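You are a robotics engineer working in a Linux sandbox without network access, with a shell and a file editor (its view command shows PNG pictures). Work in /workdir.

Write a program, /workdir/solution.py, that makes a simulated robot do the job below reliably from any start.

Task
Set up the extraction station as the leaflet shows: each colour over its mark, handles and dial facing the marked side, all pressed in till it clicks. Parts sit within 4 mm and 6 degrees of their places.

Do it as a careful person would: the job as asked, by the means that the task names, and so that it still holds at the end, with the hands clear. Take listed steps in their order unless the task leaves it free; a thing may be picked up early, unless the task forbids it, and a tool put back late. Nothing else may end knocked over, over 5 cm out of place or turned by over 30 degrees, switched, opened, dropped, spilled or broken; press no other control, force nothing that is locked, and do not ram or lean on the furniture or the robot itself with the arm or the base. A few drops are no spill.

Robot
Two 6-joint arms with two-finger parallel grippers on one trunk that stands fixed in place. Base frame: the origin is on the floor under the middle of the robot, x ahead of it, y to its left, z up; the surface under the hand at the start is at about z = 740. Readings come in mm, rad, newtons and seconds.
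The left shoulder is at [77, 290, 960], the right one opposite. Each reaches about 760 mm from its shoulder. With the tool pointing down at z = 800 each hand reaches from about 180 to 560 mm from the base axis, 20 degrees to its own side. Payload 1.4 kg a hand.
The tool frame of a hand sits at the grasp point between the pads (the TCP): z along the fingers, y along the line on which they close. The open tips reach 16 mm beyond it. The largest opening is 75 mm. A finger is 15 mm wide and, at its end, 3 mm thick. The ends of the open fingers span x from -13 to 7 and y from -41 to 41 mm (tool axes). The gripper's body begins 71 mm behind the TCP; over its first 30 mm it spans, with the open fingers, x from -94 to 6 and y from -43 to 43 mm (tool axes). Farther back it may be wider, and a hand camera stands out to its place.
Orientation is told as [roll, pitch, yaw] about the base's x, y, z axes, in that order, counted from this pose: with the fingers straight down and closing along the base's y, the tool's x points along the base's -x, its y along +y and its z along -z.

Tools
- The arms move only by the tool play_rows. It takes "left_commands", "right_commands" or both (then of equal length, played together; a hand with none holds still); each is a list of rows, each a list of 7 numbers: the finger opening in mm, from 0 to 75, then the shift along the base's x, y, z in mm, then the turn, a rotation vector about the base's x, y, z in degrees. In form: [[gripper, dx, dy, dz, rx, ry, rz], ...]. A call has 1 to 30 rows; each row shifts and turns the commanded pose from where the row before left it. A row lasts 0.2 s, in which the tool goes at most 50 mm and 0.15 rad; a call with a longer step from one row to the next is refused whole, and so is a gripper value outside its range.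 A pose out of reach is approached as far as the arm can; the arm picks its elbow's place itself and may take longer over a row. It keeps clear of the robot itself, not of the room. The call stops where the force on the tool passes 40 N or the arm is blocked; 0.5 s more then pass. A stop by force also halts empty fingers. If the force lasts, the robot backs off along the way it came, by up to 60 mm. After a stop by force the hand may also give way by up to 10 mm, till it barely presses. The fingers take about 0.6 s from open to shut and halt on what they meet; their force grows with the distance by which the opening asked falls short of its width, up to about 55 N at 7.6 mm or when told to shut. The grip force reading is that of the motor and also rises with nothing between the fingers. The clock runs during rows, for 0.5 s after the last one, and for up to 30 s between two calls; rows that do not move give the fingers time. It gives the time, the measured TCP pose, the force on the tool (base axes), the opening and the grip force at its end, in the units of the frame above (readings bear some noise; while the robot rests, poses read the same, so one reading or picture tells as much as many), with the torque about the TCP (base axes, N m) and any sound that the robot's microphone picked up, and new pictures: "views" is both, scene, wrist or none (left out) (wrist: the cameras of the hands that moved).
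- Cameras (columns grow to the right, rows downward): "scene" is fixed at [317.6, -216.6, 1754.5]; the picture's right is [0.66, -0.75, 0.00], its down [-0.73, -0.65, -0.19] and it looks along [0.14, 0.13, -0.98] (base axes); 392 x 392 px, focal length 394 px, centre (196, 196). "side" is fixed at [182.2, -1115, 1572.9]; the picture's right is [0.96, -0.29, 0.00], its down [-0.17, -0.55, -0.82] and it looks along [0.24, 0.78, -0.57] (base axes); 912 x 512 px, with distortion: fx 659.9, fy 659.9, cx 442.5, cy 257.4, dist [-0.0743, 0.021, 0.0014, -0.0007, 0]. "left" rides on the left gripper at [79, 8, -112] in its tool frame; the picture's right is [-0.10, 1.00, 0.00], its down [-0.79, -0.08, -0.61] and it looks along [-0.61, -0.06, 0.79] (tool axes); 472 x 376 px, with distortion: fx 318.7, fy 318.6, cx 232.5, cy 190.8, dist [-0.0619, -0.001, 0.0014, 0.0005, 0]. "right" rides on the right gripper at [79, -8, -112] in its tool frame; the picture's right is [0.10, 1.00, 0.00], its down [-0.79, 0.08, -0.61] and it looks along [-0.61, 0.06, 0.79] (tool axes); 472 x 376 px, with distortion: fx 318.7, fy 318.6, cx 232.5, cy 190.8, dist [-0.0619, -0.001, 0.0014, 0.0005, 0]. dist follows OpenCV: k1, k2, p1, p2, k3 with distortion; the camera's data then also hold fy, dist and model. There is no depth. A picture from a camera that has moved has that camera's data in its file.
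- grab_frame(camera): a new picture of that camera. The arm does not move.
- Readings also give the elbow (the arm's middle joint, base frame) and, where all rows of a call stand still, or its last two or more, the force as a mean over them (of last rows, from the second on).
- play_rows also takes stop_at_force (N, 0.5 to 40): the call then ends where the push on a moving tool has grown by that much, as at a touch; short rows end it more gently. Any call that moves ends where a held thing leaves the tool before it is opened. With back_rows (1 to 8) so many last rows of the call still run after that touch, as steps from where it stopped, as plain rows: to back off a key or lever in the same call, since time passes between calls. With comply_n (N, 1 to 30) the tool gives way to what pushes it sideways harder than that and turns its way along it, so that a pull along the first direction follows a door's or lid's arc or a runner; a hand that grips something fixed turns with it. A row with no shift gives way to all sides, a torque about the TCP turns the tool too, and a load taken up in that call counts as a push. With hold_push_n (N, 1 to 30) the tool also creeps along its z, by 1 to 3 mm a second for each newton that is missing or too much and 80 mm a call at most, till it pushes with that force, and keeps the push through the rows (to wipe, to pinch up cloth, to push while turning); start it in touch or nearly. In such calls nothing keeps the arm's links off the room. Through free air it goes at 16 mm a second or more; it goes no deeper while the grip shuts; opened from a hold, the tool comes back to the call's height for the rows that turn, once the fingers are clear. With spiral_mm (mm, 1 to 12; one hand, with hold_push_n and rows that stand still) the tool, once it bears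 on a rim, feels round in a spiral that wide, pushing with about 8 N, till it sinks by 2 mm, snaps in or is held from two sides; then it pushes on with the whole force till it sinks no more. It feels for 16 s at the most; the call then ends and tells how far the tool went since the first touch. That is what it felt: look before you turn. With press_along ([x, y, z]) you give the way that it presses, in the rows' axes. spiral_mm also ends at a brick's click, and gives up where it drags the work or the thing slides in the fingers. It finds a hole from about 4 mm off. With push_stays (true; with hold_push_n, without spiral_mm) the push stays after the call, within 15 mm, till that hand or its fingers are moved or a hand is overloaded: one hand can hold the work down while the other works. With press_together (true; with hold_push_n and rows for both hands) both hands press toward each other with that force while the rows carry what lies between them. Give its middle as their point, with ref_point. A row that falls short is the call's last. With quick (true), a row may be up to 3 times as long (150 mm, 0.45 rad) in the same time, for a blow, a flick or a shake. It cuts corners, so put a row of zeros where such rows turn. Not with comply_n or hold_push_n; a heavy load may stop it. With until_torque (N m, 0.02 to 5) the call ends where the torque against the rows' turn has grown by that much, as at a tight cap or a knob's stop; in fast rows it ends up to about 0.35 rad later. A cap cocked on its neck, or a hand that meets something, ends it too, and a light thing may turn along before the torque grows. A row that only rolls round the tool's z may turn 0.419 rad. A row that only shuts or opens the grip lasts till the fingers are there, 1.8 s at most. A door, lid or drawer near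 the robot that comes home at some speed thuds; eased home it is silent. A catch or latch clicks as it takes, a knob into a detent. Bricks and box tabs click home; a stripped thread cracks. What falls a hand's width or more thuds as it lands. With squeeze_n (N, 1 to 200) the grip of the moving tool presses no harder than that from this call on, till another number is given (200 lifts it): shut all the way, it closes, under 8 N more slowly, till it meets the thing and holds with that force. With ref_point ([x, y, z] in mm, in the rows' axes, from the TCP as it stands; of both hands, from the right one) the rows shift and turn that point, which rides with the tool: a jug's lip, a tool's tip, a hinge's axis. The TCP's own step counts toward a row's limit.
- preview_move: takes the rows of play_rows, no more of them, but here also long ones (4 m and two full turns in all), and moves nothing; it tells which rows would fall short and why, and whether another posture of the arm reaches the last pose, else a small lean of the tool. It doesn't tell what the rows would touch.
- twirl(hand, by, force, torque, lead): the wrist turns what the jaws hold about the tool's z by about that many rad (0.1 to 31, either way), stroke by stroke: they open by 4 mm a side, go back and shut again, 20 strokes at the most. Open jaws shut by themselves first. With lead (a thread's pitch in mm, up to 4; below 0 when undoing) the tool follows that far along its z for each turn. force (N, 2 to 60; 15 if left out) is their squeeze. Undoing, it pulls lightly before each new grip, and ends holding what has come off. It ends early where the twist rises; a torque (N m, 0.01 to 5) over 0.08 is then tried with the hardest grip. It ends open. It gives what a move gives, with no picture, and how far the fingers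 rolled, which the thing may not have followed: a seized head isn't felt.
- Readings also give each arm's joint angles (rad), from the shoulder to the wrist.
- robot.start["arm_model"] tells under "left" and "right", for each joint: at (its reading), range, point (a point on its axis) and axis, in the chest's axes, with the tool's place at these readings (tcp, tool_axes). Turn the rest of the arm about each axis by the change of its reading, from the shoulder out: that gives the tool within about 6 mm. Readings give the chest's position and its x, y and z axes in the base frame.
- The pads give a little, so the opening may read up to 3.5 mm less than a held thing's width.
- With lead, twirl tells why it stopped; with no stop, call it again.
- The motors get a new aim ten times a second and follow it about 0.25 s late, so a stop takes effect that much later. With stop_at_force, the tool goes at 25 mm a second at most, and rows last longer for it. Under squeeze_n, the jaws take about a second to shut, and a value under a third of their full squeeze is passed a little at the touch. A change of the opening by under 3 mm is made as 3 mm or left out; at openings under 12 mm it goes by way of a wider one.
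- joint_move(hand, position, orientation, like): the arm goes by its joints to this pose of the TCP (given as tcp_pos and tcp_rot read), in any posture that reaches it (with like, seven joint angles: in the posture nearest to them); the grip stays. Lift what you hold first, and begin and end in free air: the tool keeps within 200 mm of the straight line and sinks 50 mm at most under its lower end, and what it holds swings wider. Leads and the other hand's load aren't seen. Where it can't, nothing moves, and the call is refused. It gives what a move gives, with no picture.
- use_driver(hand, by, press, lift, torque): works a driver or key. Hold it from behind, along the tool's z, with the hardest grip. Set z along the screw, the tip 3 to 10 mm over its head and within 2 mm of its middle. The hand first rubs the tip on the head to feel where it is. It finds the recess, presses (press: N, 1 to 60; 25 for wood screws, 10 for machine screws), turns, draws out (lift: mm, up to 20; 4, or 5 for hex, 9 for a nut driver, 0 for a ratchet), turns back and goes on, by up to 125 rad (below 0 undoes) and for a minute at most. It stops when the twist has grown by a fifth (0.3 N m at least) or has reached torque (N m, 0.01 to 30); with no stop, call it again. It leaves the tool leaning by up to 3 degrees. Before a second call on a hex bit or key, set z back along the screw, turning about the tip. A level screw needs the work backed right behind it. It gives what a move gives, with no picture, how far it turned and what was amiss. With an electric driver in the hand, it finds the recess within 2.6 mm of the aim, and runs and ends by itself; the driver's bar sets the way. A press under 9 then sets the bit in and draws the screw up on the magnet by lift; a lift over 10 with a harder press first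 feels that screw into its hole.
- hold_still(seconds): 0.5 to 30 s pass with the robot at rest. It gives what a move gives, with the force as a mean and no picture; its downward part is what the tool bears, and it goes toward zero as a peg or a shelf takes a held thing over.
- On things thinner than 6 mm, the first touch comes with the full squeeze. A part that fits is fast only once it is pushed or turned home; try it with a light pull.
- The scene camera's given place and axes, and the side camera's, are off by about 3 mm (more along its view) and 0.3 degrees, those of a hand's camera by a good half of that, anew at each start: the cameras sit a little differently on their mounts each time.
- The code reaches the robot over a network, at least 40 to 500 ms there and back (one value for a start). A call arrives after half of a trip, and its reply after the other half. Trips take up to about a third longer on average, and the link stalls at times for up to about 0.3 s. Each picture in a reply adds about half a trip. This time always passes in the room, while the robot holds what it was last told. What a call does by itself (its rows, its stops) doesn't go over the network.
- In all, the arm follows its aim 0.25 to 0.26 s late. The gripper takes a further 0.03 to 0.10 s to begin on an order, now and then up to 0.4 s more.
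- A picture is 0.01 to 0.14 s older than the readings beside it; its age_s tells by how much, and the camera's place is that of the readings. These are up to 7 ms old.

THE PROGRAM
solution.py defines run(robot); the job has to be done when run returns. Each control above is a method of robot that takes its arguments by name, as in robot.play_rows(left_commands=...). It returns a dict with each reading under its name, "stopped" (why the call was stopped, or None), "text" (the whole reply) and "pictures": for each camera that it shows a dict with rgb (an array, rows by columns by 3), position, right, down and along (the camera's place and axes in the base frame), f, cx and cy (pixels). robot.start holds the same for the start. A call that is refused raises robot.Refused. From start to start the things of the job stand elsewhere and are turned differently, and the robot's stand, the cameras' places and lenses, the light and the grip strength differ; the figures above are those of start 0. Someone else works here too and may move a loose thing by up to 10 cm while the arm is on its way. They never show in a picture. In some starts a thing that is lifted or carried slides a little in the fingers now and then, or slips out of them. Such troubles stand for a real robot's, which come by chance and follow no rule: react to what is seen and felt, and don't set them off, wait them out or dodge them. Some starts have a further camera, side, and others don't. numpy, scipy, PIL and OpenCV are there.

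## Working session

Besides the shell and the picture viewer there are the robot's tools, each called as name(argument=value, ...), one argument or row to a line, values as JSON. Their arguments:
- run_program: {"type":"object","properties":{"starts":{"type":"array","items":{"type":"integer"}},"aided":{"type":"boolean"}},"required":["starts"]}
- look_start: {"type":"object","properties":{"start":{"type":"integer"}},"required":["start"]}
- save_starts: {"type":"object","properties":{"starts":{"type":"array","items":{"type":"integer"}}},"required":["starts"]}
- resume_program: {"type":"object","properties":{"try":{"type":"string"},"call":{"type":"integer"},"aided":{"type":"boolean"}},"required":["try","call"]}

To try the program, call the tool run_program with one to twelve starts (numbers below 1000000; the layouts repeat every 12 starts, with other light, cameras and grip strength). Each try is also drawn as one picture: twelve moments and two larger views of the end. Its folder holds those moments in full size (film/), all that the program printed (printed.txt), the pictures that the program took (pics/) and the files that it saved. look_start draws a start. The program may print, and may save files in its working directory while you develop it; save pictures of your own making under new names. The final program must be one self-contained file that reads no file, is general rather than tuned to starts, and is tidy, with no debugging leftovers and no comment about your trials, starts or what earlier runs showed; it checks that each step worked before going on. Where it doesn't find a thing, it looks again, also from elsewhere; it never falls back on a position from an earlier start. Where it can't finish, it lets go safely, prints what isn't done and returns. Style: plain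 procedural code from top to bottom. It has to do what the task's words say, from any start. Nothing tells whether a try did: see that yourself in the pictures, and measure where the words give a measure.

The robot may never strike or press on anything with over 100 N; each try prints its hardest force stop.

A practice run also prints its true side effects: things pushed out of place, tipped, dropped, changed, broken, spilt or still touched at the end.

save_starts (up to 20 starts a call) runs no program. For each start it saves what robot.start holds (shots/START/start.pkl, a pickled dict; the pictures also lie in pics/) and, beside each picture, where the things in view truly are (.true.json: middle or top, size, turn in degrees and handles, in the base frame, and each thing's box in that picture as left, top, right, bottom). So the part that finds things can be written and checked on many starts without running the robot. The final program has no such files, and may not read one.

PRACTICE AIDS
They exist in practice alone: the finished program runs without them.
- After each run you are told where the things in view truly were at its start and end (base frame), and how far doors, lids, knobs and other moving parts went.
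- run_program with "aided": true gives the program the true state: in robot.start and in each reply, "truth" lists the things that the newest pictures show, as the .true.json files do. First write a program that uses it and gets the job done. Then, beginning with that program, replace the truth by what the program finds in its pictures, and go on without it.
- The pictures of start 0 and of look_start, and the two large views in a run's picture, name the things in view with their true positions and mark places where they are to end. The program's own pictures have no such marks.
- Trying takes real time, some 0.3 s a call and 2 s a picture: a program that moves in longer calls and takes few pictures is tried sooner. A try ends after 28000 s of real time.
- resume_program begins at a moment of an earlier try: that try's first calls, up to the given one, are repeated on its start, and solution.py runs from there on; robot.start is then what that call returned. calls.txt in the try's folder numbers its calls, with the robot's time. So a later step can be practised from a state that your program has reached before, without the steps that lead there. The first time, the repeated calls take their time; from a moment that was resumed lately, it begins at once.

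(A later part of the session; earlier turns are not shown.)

View /workdir/v/a.png

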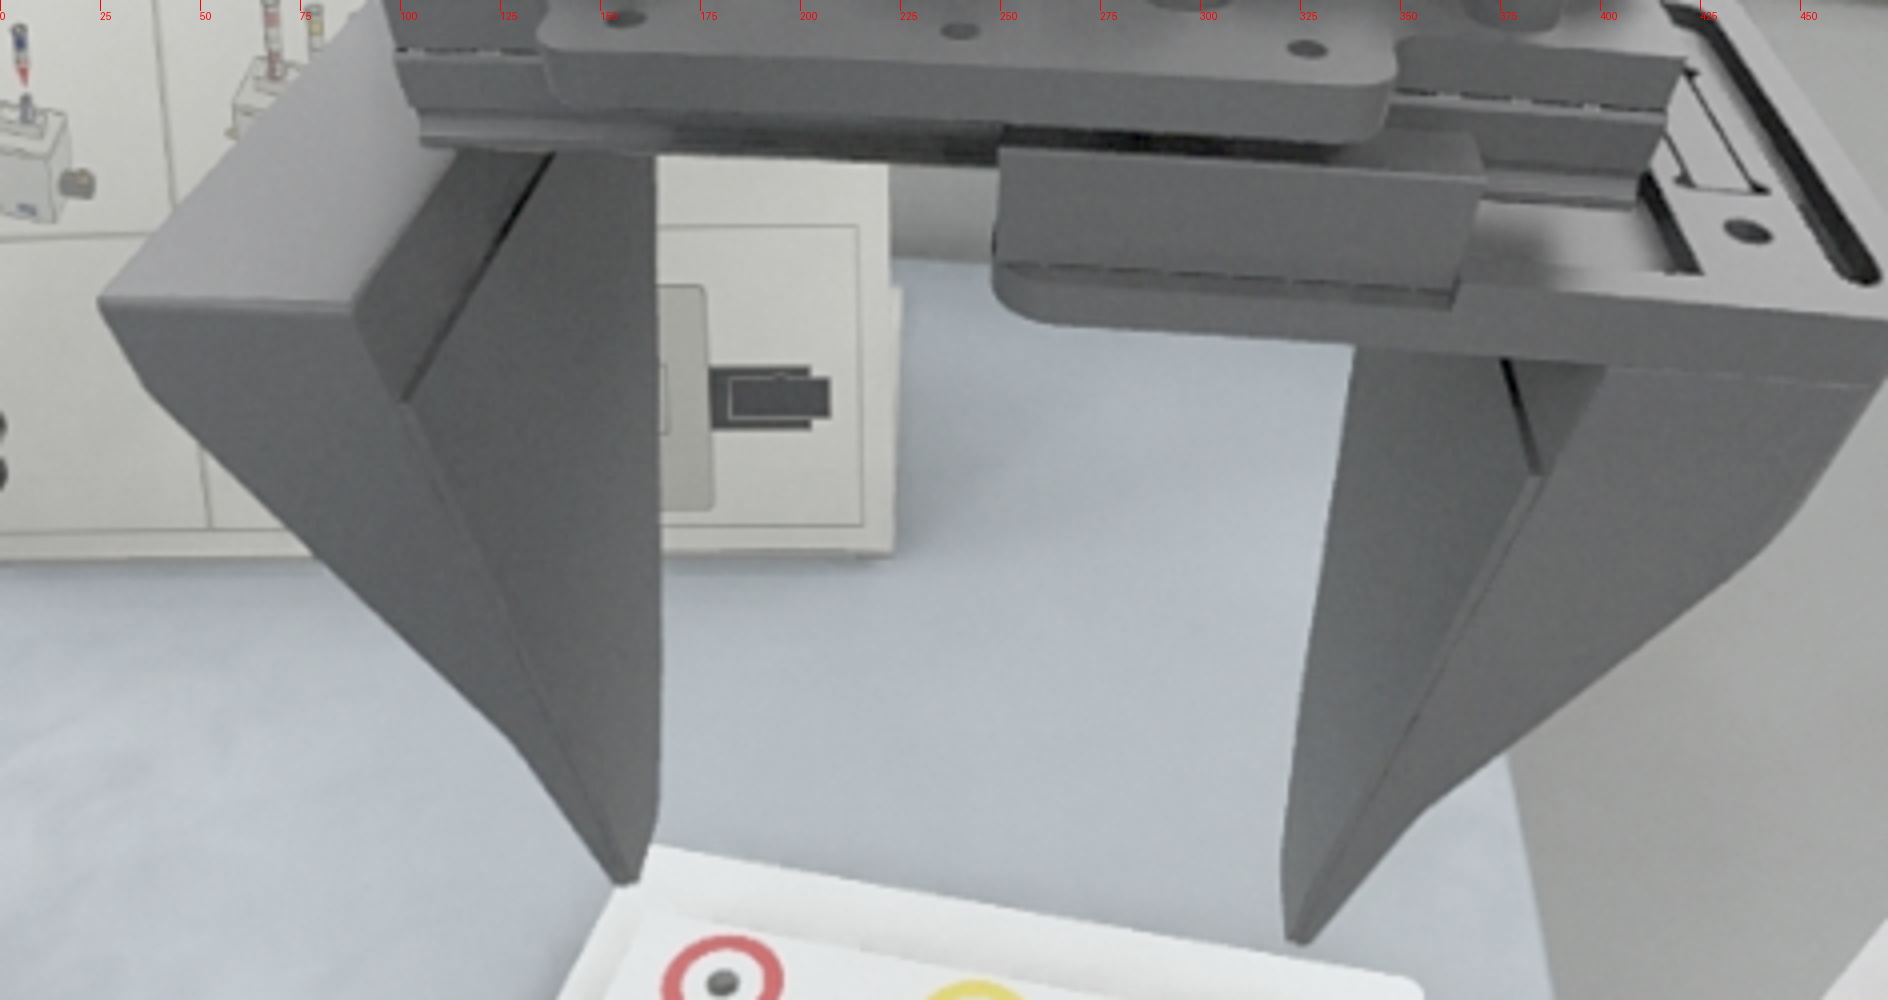

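```bash
cd /workdir && ls && cat kin.py && cat vis.py
```

```text
an1.py
an2.py
cal1.py
cal2.py
cal3.py
cal4.py
crop.py
dev.py
geo.py
hdr.py
kin.py
lay.py
mont.py
pics
runs
shots
solution.py
start0
tank_obs.pkl
v
vis.py
import numpy as np, pickle
from scipy.spatial.transform import Rotation as Ro
R0=np.diag([-1.,1,-1])
J=[0,1,3,4,5,6]
def rot(v): return Ro.from_rotvec(v).as_matrix()
def fk(m,q,chest=(0,0,960.)):
    R=np.eye(3);t=np.zeros(3);ax=[];pt=[]
    for j in J:
        a=np.array(m['axis'][j]);a/=np.linalg.norm(a);p=np.array(m['point'][j])
        ax.append(R@a);pt.append(R@p+t+chest)
        Rj=rot(a*(q[j]-m['at'][j]))
        t=t+R@(p-Rj@p);R=R@Rj
    A=np.array(m['tool_axes']).T
    u,_,vt=np.linalg.svd(A);A=u@vt
    P=R@np.array(m['tcp'])+t+chest
    Jm=np.array([np.r_[np.cross(a,P-p),a] for a,p in zip(ax,pt)]).T
    return P,R@A,Jm,np.array(pt)
def ik(m,P,R,q0=None):
    q=np.array(m['at'] if q0 is None else q0,float);rg=np.array(m['range'])
    for i in range(60):
        p,r,Jm,_=fk(m,q)
        e=np.r_[P-p,200*Ro.from_matrix(R@r.T).as_rotvec()]
        if np.linalg.norm(e)<0.05:break
        Jm=Jm.copy();Jm[3:]*=200
        dq=np.linalg.solve(Jm.T@Jm+100*np.eye(6),Jm.T@e)
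        dq*=min(1,0.3/np.abs(dq).max())
        q[J]+=dq;q=np.clip(q,rg[:,0],rg[:,1])
    return q,np.linalg.norm(e)
def tool(pitch,yaw,roll=0): return Ro.from_euler('xyz',[roll,-pitch,yaw],degrees=True).as_matrix()@R0
import cv2
import numpy as np
from scipy.ndimage import map_coordinates
from scipy.spatial.transform import Rotation
X, Y, Z = np.eye(3)
RED, YELLOW, BLUE, LIGHT, DARK = range(5)

def unit(v):
    return v / (np.linalg.norm(v, axis=-1, keepdims=True) + 1e-12)
def turn(v):
    return Rotation.from_rotvec(v).as_matrix()
def frame(p=(0, 0, 0), R=np.eye(3)):
    T = np.eye(4); T[:3, :3], T[:3, 3] = R, p
    return T
def flat(p, yaw=0.0):
    return frame(p, turn(Z * np.radians(yaw)))
def apply(T, p):
    return np.asarray(p, float) @ T[:3, :3].T + T[:3, 3]
inv = np.linalg.inv
def heading(T):
    return np.degrees(np.arctan2(T[1, 0], T[0, 0]))

def make_view(pic):
    rgb = pic['rgb'].astype(np.float32)
    r, g, b = np.moveaxis(rgb, 2, 0)
    light = rgb.mean(2)
    R = np.array([pic['right'], pic['down'], pic['along']], float).T
    return dict(rgb=pic['rgb'], T=frame(pic['position'], Rotation.from_matrix(R).as_matrix()),
                f=np.array([pic['f'], pic.get('fy', pic['f'])]), c=np.array([pic['cx'], pic['cy']]),
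                dist=np.array(pic.get('dist', np.zeros(5)), float), free=np.ones(light.shape, np.uint8),
                maps=np.array([r - np.maximum(g, b), np.minimum(r, g) - b, b - np.maximum(r, g), light, -light]),
                value=rgb.max(2))

def project(view, p):
    c = apply(inv(view['T']), p)
    z = np.maximum(c[..., 2], 1.0)
    x, y = np.clip(c[..., 0] / z, -1.6, 1.6), np.clip(c[..., 1] / z, -1.6, 1.6)
    k1, k2, p1, p2, k3 = view['dist']
    r = x * x + y * y
    s = 1 + r * (k1 + r * (k2 + r * k3))
    u = x * s + 2 * p1 * x * y + p2 * (r + 2 * x * x)
    v = y * s + 2 * p2 * x * y + p1 * (r + 2 * y * y)
    return np.stack([u, v], -1) * view['f'] + view['c']

def in_sight(view, uv):
    h, w = view['free'].shape
    u, v = np.round(uv[..., 0]).astype(int), np.round(uv[..., 1]).astype(int)
    return (u > 2) & (u < w - 3) & (v > 2) & (v < h - 3) & (view['free'][v.clip(0, h - 1), u.clip(0, w - 1)] > 0)

# contour rows: point(3), tangent(3), toward the side that shows more of the channel(3), channel, shown
def rows(p, t, n, ch, shown=True):
    p = np.asarray(p, float); k = len(p)
    return np.column_stack([p, np.broadcast_to(t, (k, 3)), np.broadcast_to(n, (k, 3)), np.full(k, ch), np.broadcast_to(shown, k)])
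def line(a, b, n, ch, shown=True, k=8):
    a, b = np.array(a, float), np.array(b, float)
    return rows(a + np.outer((np.arange(k) + 1) / (k + 1), b - a), unit(b - a), n, ch, shown)
def spokes(k, a=X, b=Y):
    t = (np.arange(k) + .5) * 2 * np.pi / k
    return np.outer(np.cos(t), a) + np.outer(np.sin(t), b)
def circle(c, r, side, ch, k=24, axis=Z, shown=True):
    e = spokes(k, X, np.cross(axis, X))
    return rows(c + r * e, np.cross(axis, e), side * e, ch, shown)
def rim(eye, c, r, up, ch, half=1, k=24):
    """The near (half 1) or far (half -1) arc of a circle round an upright cylinder."""
    e = spokes(k)
    return rows(c + r * e, np.cross(Z, e), up * Z, ch, half * (e @ unit((eye - c) * [1, 1, 0])) > .3)
def flanks(eye, c, r, z0, z1, ch, k=6):
    d = (eye - c) * [1, 1, 0]; s = min(r / np.linalg.norm(d), .9); d = unit(d)
    out = []
    for side in (-1, 1):
        e = s * d + side * np.sqrt(1 - s * s) * np.cross(Z, d)
        out.append(line(c + r * e + z0 * Z, c + r * e + z1 * Z, -e, ch, k=k))
    return np.vstack(out)
def outline(eye, lo, hi, ch, trim=0.0, k=10, sides=((0,-1),(0,1),(1,-1),(1,1))):
    """The level edges of a box that bound it as seen from the eye."""
    out = []
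    box = np.array([lo, hi], float)
    for ax, s in sides:
        a, b = box[1].copy(), box[1].copy()
        a[ax] = b[ax] = box[(s + 1) // 2, ax]
        a[1 - ax], b[1 - ax] = box[0, 1 - ax] + trim, box[1, 1 - ax] - trim
        n = -s * np.eye(3)[ax]
        if s * (eye[ax] - a[ax]) > 0:
            a[2] = b[2] = box[0, 2]; n = Z
        out.append(line(a, b, n, ch, k=k))
    return np.vstack(out)

def hidden(eye, p, solids):
    d = eye - p
    out = np.zeros(len(p), bool)
    for s in solids:
        if len(s) == 2:
            a, b = (np.array(s[0]) - p) / (d + 1e-9), (np.array(s[1]) - p) / (d + 1e-9)
            t0, t1 = np.minimum(a, b).max(1), np.maximum(a, b).min(1)
        else:
            x, y, r, z0, z1 = s
            o = p[:, :2] - [x, y]; dd = (d[:, :2] ** 2).sum(1) + 1e-9
            mid = -(o * d[:, :2]).sum(1) / dd
            half = np.sqrt(np.maximum(mid ** 2 - ((o ** 2).sum(1) - r * r) / dd, 0))
            a, b = (z0 - p[:, 2]) / (d[:, 2] + 1e-9), (z1 - p[:, 2]) / (d[:, 2] + 1e-9)
            t0, t1 = np.maximum(mid - half, np.minimum(a, b)), np.minimum(mid + half, np.maximum(a, b))
        length = np.linalg.norm(d, axis=1)
        out |= (t1 > t0) & (t0 < 1) & (t0 * length > 3) | ((t1 - np.maximum(t0, 0)) * length > 6) & (t0 < 1)
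    return out

def find_edges(view, model, T, reach):
    eye = apply(inv(T), view['T'][:3, 3])
    c, solids = model(eye)
    idx = np.arange(len(c))
    keep = (c[:, 10] > 0) & ~hidden(eye, c[:, :3], solids)
    p = apply(T, c[:, :3]); uv = project(view, p)
    t = unit(project(view, apply(T, c[:, :3] + .1 * c[:, 3:6])) - uv)
    n = t[:, ::-1] * [1, -1]
    side = ((project(view, apply(T, c[:, :3] + c[:, 6:9])) - uv) * n).sum(1)
    n = n * np.sign(side)[:, None]
    keep &= in_sight(view, uv) & (np.abs(side) > .1)
    c, uv, t, n, idx = c[keep], uv[keep], t[keep], n[keep], idx[keep]
    if not len(c): return c[:, :3], uv, n, np.zeros(0), idx
    s = np.arange(-reach - 1.5, reach + 1.51, .5)
    g = uv[:, None, None] + s[None, :, None, None] * n[:, None, None] + np.array([-1., 0, 1])[None, None, :, None] * t[:, None, None]
    ch = np.broadcast_to(c[:, 9, None, None], g.shape[:3])
    prof = map_coordinates(view['maps'], [ch, g[..., 1], g[..., 0]], order=1, mode='nearest').mean(2)
    level = map_coordinates(view['value'], [g[:, :, 1, 1], g[:, :, 1, 0]], order=1, mode='nearest')[:, 2:-2]
    step = (prof[:, 4:] + prof[:, 3:-1] - prof[:, 1:-3] - prof[:, :-4]) / 2
    s = s[2:-2]
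    rel = step / (level + 20)
    peak = (step[:, 1:-1] >= step[:, :-2]) & (step[:, 1:-1] > step[:, 2:])
    k = np.argmax(peak * np.minimum(rel[:, 1:-1], .25) * np.exp(-.5 * (s[1:-1] / reach) ** 2), 1) + 1
    i = np.arange(len(c))
    a, b, d = step[i, k - 1], step[i, k], step[i, k + 1]
    off = s[k] + .25 * (a - d) / np.minimum(a - 2 * b + d, -1e-6)
    w = peak[i, k - 1] * np.clip((rel[i, k] - .03) / .07, 0, 1)
    off = np.where(w > 0, off, 0)
    return c[:, :3], uv + off[:, None] * n, n, w, idx

def nudge(T, d, pivot):
    R = turn(d[3:])
    return T @ frame(pivot - R @ pivot + d[:3], R)

def fit(views, model, T0, spread=(30, 30, 30, 8, 8, 20), reaches=(12, 8, 5, 3, 2, 2), pivot=np.zeros(3)):
    prior = np.diag(1 / (np.array(spread, float) * [1, 1, 1, *[np.pi / 180] * 3]) ** 2)
    d = np.zeros(6); eps = np.diag([.01] * 3 + [1e-4] * 3)
    for reach in reaches:
        seen = [(v, *find_edges(v, model, nudge(T0, d, pivot), reach)) for v in views]
        w0 = np.concatenate([s[4] for s in seen])
        if w0.sum() < 6: return T0, 0.0, 0, np.linalg.inv(prior)
        def miss(d):
            T = nudge(T0, d, pivot)
            return np.concatenate([((project(v, apply(T, p)) - uv) * n).sum(1) for v, p, uv, n, *_ in seen])
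        for scale in (reach / 2, reach / 3, reach / 4):
            e = miss(d)
            A = np.array([(miss(d + h) - e) / h.sum() for h in eps]).T
            w = w0 / (1 + (e / scale) ** 2) ** 2 / scale ** 2
            H = A.T @ (A * w[:, None]) + prior
            d = d - np.linalg.solve(H, A.T @ (w * e) + prior @ d)
    good = w0 * (np.abs(miss(d)) < 1)
    return nudge(T0, d, pivot), good.mean(), good.sum(), np.linalg.inv(H)
```

```bash
cd /workdir && cat dev.py cal1.py cal3.py cal4.py lay.py mont.py crop.py; cat solution.py | tail -60
```

```text
from vis import *
import pickle,json,glob
from PIL import Image
np.set_printoptions(precision=2,suppress=True,linewidth=200)
def load(f):
    f=f.replace('.png','')
    p=json.load(open(f+'.json'));p['rgb']=np.array(Image.open(f+'.png').convert('RGB'));v=make_view(p);v['name']=f;return v
def ray(v,u):
    K=np.array([[v['f'][0],0,v['c'][0]],[0,v['f'][1],v['c'][1]],[0,0,1.]])
    x,y=cv2.undistortPoints(np.array([[u]],float),K,v['dist'])[0,0]
    return v['T'][:3,:3]@[x,y,1]
def pnp(v,pts,uv,T0):
    from scipy.optimize import least_squares
    pts=np.array(pts,float);uv=np.array(uv,float)
    f=lambda d:np.r_[(project(v,apply(nudge(T0,d,np.zeros(3)),pts))-uv).ravel(),d[3:5]*20]
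    return nudge(T0,least_squares(f,np.zeros(6),x_scale=[1,1,1,.01,.01,.01]).x,np.zeros(3))
def draw(v,items,s=3,crop=True,margin=15):
    im=cv2.resize(v['rgb'],None,fx=s,fy=s,interpolation=cv2.INTER_CUBIC);al=[]
    for model,T in items:
        p,uv,n,w,_=find_edges(v,model,T,2)
        m=project(v,apply(T,p));al.append(m)
        for a,b,nn,ww in zip(m,uv,n,w):
            ok=ww>0.3 and abs((a-b)@nn)<1
            cv2.circle(im,tuple(np.round(((a+.5)*s-.5)*16).astype(int)),20,(0,255,0) if ok else (255,0,255),-1,cv2.LINE_AA,4)
    al=np.vstack(al) if al else []
    if crop and len(al):
        lo=np.maximum(al.min(0)-margin,0).astype(int)*s;hi=(al.max(0)+margin).astype(int)*s
        im=im[lo[1]:hi[1],lo[0]:hi[0]]
    return im[::-1,::-1] if im.shape and v['rgb'].shape[1]==472 else im
def sheet(ims,out,W=1900):
    S=np.zeros((6000,W,3),np.uint8);x=y=h=0
    for im in ims:
        im=im[:,:W]
        if x+im.shape[1]>W:x=0;y+=h;h=0
        S[y:y+im.shape[0],x:x+im.shape[1]]=im;x+=im.shape[1]+4;h=max(h,im.shape[0]+4)
    Image.fromarray(S[:y+h]).save(out)
def calib(obs,make,G,free,iters=4,reach=(4,3,2,2)):
    from scipy.optimize import least_squares
    for it in range(iters):
        model=lambda eye:make(eye,G)
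        for o in obs: o[1]=fit([o[0]],model,o[1],reaches=(reach[it],)*2)[0]
        E=[find_edges(v,model,T,reach[it]) for v,T in obs]
        eyes=[apply(inv(T),v['T'][:3,3]) for v,T in obs]
        def res(x):
            g=dict(G);g.update(zip(free,x[:len(free)]));out=[]
            for k,((v,T),(p,uv,n,w,idx)) in enumerate(zip(obs,E)):
                c=make(eyes[k],g)[0][idx,:3]
                out.append(np.sqrt(w)*((project(v,apply(nudge(T,x[len(free)+6*k:][:6],np.zeros(3)),c))-uv)*n).sum(1))
            out.append(0.1*(x[:len(free)]-[G[f] for f in free]))
            return np.concatenate(out)
        x0=np.r_[[G[f] for f in free],np.zeros(6*len(obs))]
        r=least_squares(res,x0,loss='cauchy',f_scale=reach[it]/4,x_scale=np.r_[np.ones(len(free)),[1,1,1,.01,.01,.01]*len(obs)],max_nfev=8)
        G.update(zip(free,r.x[:len(free)]))
        for k,o in enumerate(obs): o[1]=nudge(o[1],r.x[len(free)+6*k:][:6],np.zeros(3))
    print({k:round(float(v),2) for k,v in G.items()},'mad',np.median(np.abs(r.fun)))
from dev import *
P='runs/003_start0/pics/%03d_right'
def U(x,y,col,row): return [471-((x-col*613)/1.3),375-((y-row*488)/1.3)]
def rack(eye,g):
    c=[];s=g['s'];z=g['z']
    for i in range(3):
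        o=np.array([(i-1)*s,0,z])
        c+=[circle(o,g['ro'],-1,i,32),circle(o,g['ri'],1,i,32)]
    for x in (-g['px'],g['px']):
        c.append(flanks(eye,np.array([x,0,0]),g['pr'],z+2,76,DARK))
        c.append(rim(eye,np.array([x,0,z]),g['pr'],1,DARK,k=12))
        c.append(rim(eye,np.array([x,0,80]),g['pt'],-1,DARK,half=-1,k=12))
    c.append(outline(eye,(-g['tl'],-g['tw'],g['tz']),(g['tl'],g['tw'],z),LIGHT,9))
    c.append(outline(eye,(-g['bl'],-g['bw'],0),(g['bl'],g['bw'],g['bz']),LIGHT,9))
    return np.vstack(c),[(x,0,g['pr']+.5,z,80) for x in (-g['px'],g['px'])]+[((-g['tl'],-g['tw'],g['tz']),(g['tl'],g['tw'],z)),((-72,-20,4),(-66,20,41)),((66,-20,4),(72,20,41))]
def lid(eye,g):
    c=[];s=g['s'];z=37
    for i in range(3):
        o=np.array([(i-1)*s,0,z])
        c+=[circle(o,g['ro'],-1,i,32),circle(o,g['ri'],1,i,32),circle(o,g['rh'],-1,DARK,12)]
    c.append(outline(eye,(-g['l'],-g['w'],g['z0']),(g['l'],g['w'],g['z1']),LIGHT,6))
    for sg in (-1,1):
        c.append(line((-g['bl'],sg*g['bw'],z),(g['bl'],sg*g['bw'],z),-sg*Y,LIGHT,sg*eye[1]>30))
        c.append(line((sg*g['bl'],-g['bw'],z),(sg*g['bl'],g['bw'],z),-sg*X,LIGHT,sg*eye[0]>90,k=4))
        c.append(line((-g['l']+6,sg*g['w'],g['z1']),(g['l']-6,sg*g['w'],g['z1']),-sg*Y,LIGHT,sg*eye[1]>90))
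    return np.vstack(c),[((-g['bl'],-g['bw'],g['z1']),(g['bl'],g['bw'],z))]
GR=dict(s=48,z=47,ro=12.5,ri=9.5,px=24,pr=5,pt=4,tl=76,tw=25,tz=42,bl=76.5,bw=34.5,bz=4)
GL=dict(s=48,ro=10,ri=7,rh=3,l=85,w=43,z0=15,z1=23,bl=65,bw=13)
if __name__=='__main__':
    obs=[]
    for n,uv in [(24,[U(867,1309,1,2),U(945,1315,1,2),U(1025,1321,1,2)]),(26,[U(1451,1291,2,2),U(1546,1301,2,2),U(1644,1311,2,2)]),(27,[U(244,277,0,0),U(344,291,0,0),U(448,305,0,0)]),(28,[U(852,246,1,0),U(954,259,1,0),U(1063,272,1,0)]),(30,[U(1461,389,2,0),U(1546,395,2,0),U(1634,400,2,0)]),(34,[U(1780,914,2,1),U(1779,840,2,1),U(1778,783,2,1)]),(37,[U(1150,1391,1,2),U(1150,1320,1,2),U(1151,1264,1,2)]),(38,[U(1586,1299,2,2),U(1641,1301,2,2),U(1695,1303,2,2)])]:
        v=load(P%n);obs.append([v,pnp(v,[(-48,0,47),(0,0,47),(48,0,47)],uv,flat([426,-401,740],-84))])
    calib(obs,rack,GR,[k for k in GR if k not in('bl',)],5,(6,5,3,2,2))
    for v,T in obs: print(T[:3,3],np.degrees(Rotation.from_matrix(T[:3,:3]).as_euler('xyz')))
    ims=[draw(v,[(lambda e:rack(e,GR),T)],3) for v,T in obs[1:5]]
    obs=[]
    for n,uv in [(24,[U(889,1138,1,2),U(945,1147,1,2),U(1002,1155,1,2)]),(30,[U(1489,240,2,0),U(1543,248,2,0),U(1599,256,2,0)]),(31,[U(234,807,0,1),U(316,823,0,1),U(403,839,0,1)]),(32,[U(813,800,1,1),U(919,821,1,1),U(1034,842,1,1)]),(34,[U(1500,827,2,1),U(1542,776,2,1),U(1576,735,2,1)]),(35,[U(311,1236,0,2),U(340,1209,0,2),U(360,1191,0,2)]),(37,[U(874,1300,1,2),U(917,1251,1,2),U(952,1212,1,2)])]:
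        v=load(P%n);obs.append([v,pnp(v,[(-48,0,37),(0,0,37),(48,0,37)],uv,flat([576,-376,740],-93))])
    calib(obs,lid,GL,[k for k in GL if k not in('l',)],5,(6,5,3,2,2))
    for v,T in obs: print(T[:3,3],np.degrees(Rotation.from_matrix(T[:3,:3]).as_euler('xyz')))
    ims+=[draw(v,[(lambda e:lid(e,GL),T)],3) for v,T in obs[3:6]]
    sheet(ims,'v/a.png')
from dev import *
def tank(eye,g,rimtoo=True):
    c=[];w=-g['w']
    for i in range(3):
        x0,x1,z0,z1=(i-1)*48-g['mw'],(i-1)*48+g['mw'],g['m0'],g['m1']
        c+=[line((x0,w,z0),(x1,w,z0),Z,i),line((x0,w,z1),(x1,w,z1),-Z,i),line((x0,w,z0),(x0,w,z1),X,i,k=5),line((x1,w,z0),(x1,w,z1),-X,i,k=5)]
    o=np.array([g['px'],0,g['pz']])
    c+=[rim(eye,o,g['pr'],-1,YELLOW,-1),flanks(eye,o*[1,1,0],g['pr'],g['b1'],g['pz'],YELLOW,3),rim(eye,o*[1,1,0]+g['b1']*Z,g['pr'],1,YELLOW)]
    c.append(circle(o-g['hd']*Z,g['hr'],-1,DARK,12,shown=spokes(12)@unit((eye-o)*[1,1,0])<0))
    c.append(outline(eye,(g['bx0'],-g['bw'],g['b0']),(g['bx1'],g['bw'],g['b1']),DARK,2,6))
    for sx in (-1,1):
        for sy in (-1,1): c.append(circle(np.array([sx*g['fx'],sy*g['fy'],g['fz']]),g['fr'],-1,DARK,12))
    e=unit(np.cross(X,eye-[-98,0,g['tz']]))
    for s in (-1,1): c.append(line([g['tx'],0,g['tz']]+s*g['tr']*e,[-90,0,g['tz']]+s*g['tr']*e,-s*e,YELLOW,k=6))
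    c.append(line([g['tx'],0,g['tz']]-g['tr']*e,[g['tx'],0,g['tz']]+g['tr']*e,X,YELLOW,abs(eye[0]+108)<80,k=2))
    if rimtoo:
        c.append(outline(eye,(-g['l'],-g['rw'],g['z0']),(g['l'],g['rw'],92),DARK,2,14))
    return np.vstack(c),[(g['px'],0,g['pr'],g['b1'],g['pz']-3),((g['bx0'],-g['bw'],g['b0']),(g['bx1'],g['bw'],g['b1']))]
G=dict(w=41.8,mw=12,m0=9,m1=21.5,px=113.3,pz=50.7,pr=9,b1=43,b0=23,hd=1.5,hr=3,bx0=83,bx1=125,bw=12,fx=74.3,fy=33,fz=.5,fr=6,tx=-108,tz=33.3,tr=3,l=83,rw=41,z0=2)
obs=[[load(n),T] for n,T in pickle.load(open('tank_obs.pkl','rb'))]
calib(obs,tank,G,[k for k in G if k not in('fz',)],5,(4,3,3,2,2))
for v,T in obs: print(T[:3,3],np.degrees(Rotation.from_matrix(T[:3,:3]).as_euler('xyz')))
sheet([draw(v,[(lambda e:tank(e,G),T)],3) for v,T in [obs[i] for i in (0,1,3,4,5,6)]],'v/a.png')
from dev import *
P='runs/003_start0/pics/%03d_left'
def U(x,y,col,row): return [471-((x-col*613)/1.3),375-((y-row*488)/1.3)]
def stand(eye,g):
    c=[];so=[]
    for x,ct,cc,cs in zip((-44,0,44),(BLUE,RED,YELLOW),(BLUE,YELLOW,RED),(YELLOW,BLUE,RED)):
        o=np.array([x,g['ty'],0.])
        c+=[flanks(eye,o,g['tr'],g['t0'],g['t1'],ct),rim(eye,o+g['t0']*Z,g['tr'],1,ct),rim(eye,o+g['t1']*Z,g['tr'],-1,ct),flanks(eye,o,g['tr2'],28,50,LIGHT),rim(eye,o+26*Z,g['tr2'],1,LIGHT)]
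        so.append((x,g['ty'],8.3,26,87))
        o=np.array([x,g['cy'],0.])
        c+=[flanks(eye,o,g['cr'],g['c0'],g['c1'],cc),rim(eye,o+g['c0']*Z,g['cr'],1,cc),rim(eye,o+g['c1']*Z,g['cr'],-1,cc),circle(o+g['cz']*Z,g['ci'],1,LIGHT,16),rim(eye,o+g['cz']*Z,g['cf'],-1,LIGHT,-1),rim(eye,o+26*Z,g['cr2'],1,LIGHT)]
        so.append((x,g['cy'],7.5,26,67))
        o=np.array([x,g['sy'],0.])
        c+=[flanks(eye,o,g['sr'],g['s0'],g['s1'],cs,4),rim(eye,o+g['s0']*Z,g['sr'],1,cs),rim(eye,o+g['s1']*Z,g['sr'],-1,cs,-1),rim(eye,o+26*Z,g['sr2'],1,LIGHT)]
        lo,hi=o+[-g['hw'],-g['h1'],g['hz0']],o+[g['hw'],-g['h0'],g['hz1']]
        c.append(outline(eye,lo,hi,cs,0.5,3))
        for sx in (0,1):
            for sy in (0,1):
                p=np.array([(lo,hi)[sx][0],(lo,hi)[sy][1],0]);f=((2*sx-1)*(eye[0]-p[0])>0)!=((2*sy-1)*(eye[1]-p[1])>0)
                c.append(line(p+g['hz0']*Z,p+g['hz1']*Z,unit(((lo+hi)/2-p)*[1,1,0]),cs,f,5))
        so+=[(x,g['sy'],7,26,51),(lo,hi)]
    o=np.array([0,g['gy'],g['gz']])
    c+=[circle(o-g['gt']*Y,g['gr'],-1,LIGHT,32,axis=Y),circle(o+g['gt']*Y,g['go'],-1,DARK,32,axis=Y,shown=spokes(32,X,-Z)@unit(eye-o)>.15),circle(o-g['gt']*Y,g['go'],-1,DARK,32,axis=Y,shown=spokes(32,X,-Z)@unit(eye-o)<-.15)]
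    c.append(outline(eye,(-g['w'],-g['l'],0),(g['w'],g['l'],26),DARK,8,14))
    return np.vstack(c),so
G=dict(ty=22,tr=8,tr2=8,t0=63,t1=81,cy=-22,cr=7,cr2=7,c0=46,c1=61,cz=70,ci=6,cf=9,sy=-66,sr=7,sr2=7,s0=43,s1=53,hw=2,h0=10.5,h1=16,hz0=27,hz1=43,gy=66,gz=59,gt=8,gr=18,go=20,w=66,l=88)
obs=[]
def pt(g): return [(-44,-66,53),(0,-66,53),(44,-66,53),(-44,-22,70),(0,-22,70),(44,-22,70),(-44,22,87),(0,22,87),(44,22,87)]
for n,cr,uv in [(1,(0,0),[(231,293),(299,289),(368,285),(231,221),(296,218),(363,215),(232,161),(294,157),(356,153)]),(2,(1,0),[(817,338),(906,325),(995,313),None,(894,236),(977,224),None,(885,157),(962,149)]),(3,(2,0),[(1438,450),(1537,435),(1634,419),(1430,342),(1521,328),(1614,317),None,(1511,238),(1595,228)]),(4,(0,1),[None,(293,741),(383,728),None,(285,674),(361,664),None,(277,620),(345,610)]),(7,(2,1),[(1441,883),(1541,868),(1637,852),(1446,800),(1528,788),(1610,777),(1448,738),(1521,729),(1591,720)]),(10,(1,2),[(1037,1350),(1062,1286),(1080,1239),(947,1294),(981,1241),(1009,1199),(863,1243),(908,1199),(944,1163)]),(11,(2,2),[(1635,1287),None,(1630,1215),(1546,1257),(1555,1219),(1563,1192),(1455,1224),(1480,1194),(1498,1170)])]:
    v=load(P%n);k=[i for i,u in enumerate(uv) if u]
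    obs.append([v,pnp(v,[pt(G)[i] for i in k],[U(*uv[i],*cr) for i in k],flat([524,92,740],-96))])
calib(obs,stand,G,[k for k in G if k not in('cy',)],5,(5,4,3,2,2))
for v,T in obs: print(T[:3,3],np.degrees(Rotation.from_matrix(T[:3,:3]).as_euler('xyz')))
sheet([draw(v,[(lambda e:stand(e,G),T)],4,margin=5) for v,T in [obs[i] for i in (1,5)]],'v/b.png',2200)
import json,numpy as np
def layout(i):
    th={}
    for c in ['scene','side','left','right']:
        try:
            for t in json.load(open(f'/workdir/shots/{i}/pics/000_{c}.true.json'))['things']: th[t['name']]=t
        except FileNotFoundError: pass
    return th
import sys,glob
from PIL import Image,ImageDraw
def mont(fs,out,cols=4,s=1,rot=True):
    ims=[Image.open(f).convert('RGB') for f in fs]
    w,h=int(472*s),int(376*s)
    W=Image.new('RGB',(cols*w,((len(ims)+cols-1)//cols)*h))
    for j,(f,im) in enumerate(zip(fs,ims)):
        if rot and ('left' in f or 'right' in f): im=im.rotate(180)
        im=im.resize((w,h),Image.LANCZOS)
        ImageDraw.Draw(im).text((3,3),f.split('/')[-1],fill=(255,255,0))
        W.paste(im,((j%cols)*w,(j//cols)*h))
    W.save(out)
if __name__=='__main__':
    mont(sys.argv[4:],sys.argv[1],int(sys.argv[2]),float(sys.argv[3]))
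import sys
from PIL import Image
# out scale  file:x0,y0,x1,y1 ...   (coordinates in the 180-degree turned picture)
out,s=sys.argv[1],int(sys.argv[2]);ims=[]
for a in sys.argv[3:]:
    f,b=a.split(':');im=Image.open(f).convert('RGB')
    if 'left' in f or 'right' in f: im=im.rotate(180)
    im=im.crop(tuple(map(int,b.split(','))));ims.append(im.resize((im.width*s,im.height*s),Image.BICUBIC))
W=Image.new('RGB',(1900,4000));x=y=h=0
for im in ims:
    if x+im.width>1900: x=0;y+=h;h=0
    W.paste(im,(x,y));x+=im.width+4;h=max(h,im.height+4)
W.crop((0,0,1900,y+h)).save(out)
import numpy as np, pickle
from scipy.spatial.transform import Rotation as Ro
R0=np.diag([-1.,1,-1])
J=[0,1,3,4,5,6]
def rot(v): return Ro.from_rotvec(v).as_matrix()
def fk(m,q,chest=(0,0,960.)):
    R=np.eye(3);t=np.zeros(3);ax=[];pt=[]
    for j in J:
        a=np.array(m['axis'][j]);a/=np.linalg.norm(a);p=np.array(m['point'][j])
        ax.append(R@a);pt.append(R@p+t+chest)
        Rj=rot(a*(q[j]-m['at'][j]))
        t=t+R@(p-Rj@p);R=R@Rj
    A=np.array(m['tool_axes']).T
    u,_,vt=np.linalg.svd(A);A=u@vt
    P=R@np.array(m['tcp'])+t+chest
    Jm=np.array([np.r_[np.cross(a,P-p),a] for a,p in zip(ax,pt)]).T
    return P,R@A,Jm,np.array(pt)
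def ik(m,P,R,q0=None):
    q=np.array(m['at'] if q0 is None else q0,float);rg=np.array(m['range'])
    for i in range(60):
        p,r,Jm,_=fk(m,q)
        e=np.r_[P-p,200*Ro.from_matrix(R@r.T).as_rotvec()]
        if np.linalg.norm(e)<0.05:break
        Jm=Jm.copy();Jm[3:]*=200
        dq=np.linalg.solve(Jm.T@Jm+100*np.eye(6),Jm.T@e)
        dq*=min(1,0.3/np.abs(dq).max())
        q[J]+=dq;q=np.clip(q,rg[:,0],rg[:,1])
    return q,np.linalg.norm(e)
def tool(pitch,yaw,roll=0): return Ro.from_euler('xyz',[roll,-pitch,yaw],degrees=True).as_matrix()@R0
def run(robot):
    S={'r':robot.start}; log=[]; M=robot.start['arm_model']; cmd={}
    def jm(h,p,R):
        r=robot.joint_move(hand=h,position=list(map(float,p)),orientation=list(map(float,Ro.from_matrix(R@R0).as_euler('xyz'))))
        S['r']=r;cmd[h]=[np.array(p,float),R]; return r
    def to(h,p,R,g=75,tag='',step=30,**kw):
        d=np.array(p)-cmd[h][0];w=Ro.from_matrix(R@cmd[h][1].T).as_rotvec()
        n=int(max(1,np.ceil(np.linalg.norm(d)/step),np.ceil(np.linalg.norm(w)/0.11)))
        rows=[[g,*(d/n),*np.degrees(w/n)]]*n
        r=robot.play_rows(**{h+'_commands':[list(map(float,x)) for x in rows]},**kw)
        S['r']=r;cmd[h]=[np.array(p,float),R]; return r
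    h='right'
    jm(h,[450,-150,900],tool(20,0))
    t=[t for t in S['r']['truth'] if t['name']=='vacuum tank'][0]
    x,y=t['centre'][0]+3,t['centre'][1]+9
    to(h,[x,y,880],tool(25,-24),g=0,views='wrist')
    to(h,[x,y,810],tool(25,-24),g=0,step=10)
    for k in range(8):
        r=to(h,[x-20*(k+1),y,810],tool(25,-24),g=0,step=5,tag='drag')
        print(r['right_tcp_pos'],r['right_ft_force'],r['stopped'],[(t['centre'],t['yaw'],t['tilt']) for t in r['truth'] if t['name']=='vacuum tank'])
        if r['stopped']: break
    to(h,cmd[h][0]+[20,0,0],tool(25,-24),g=0,step=10,views='wrist')
    to(h,cmd[h][0]+[0,0,150],tool(25,-24),g=0,step=10,views='both')
```

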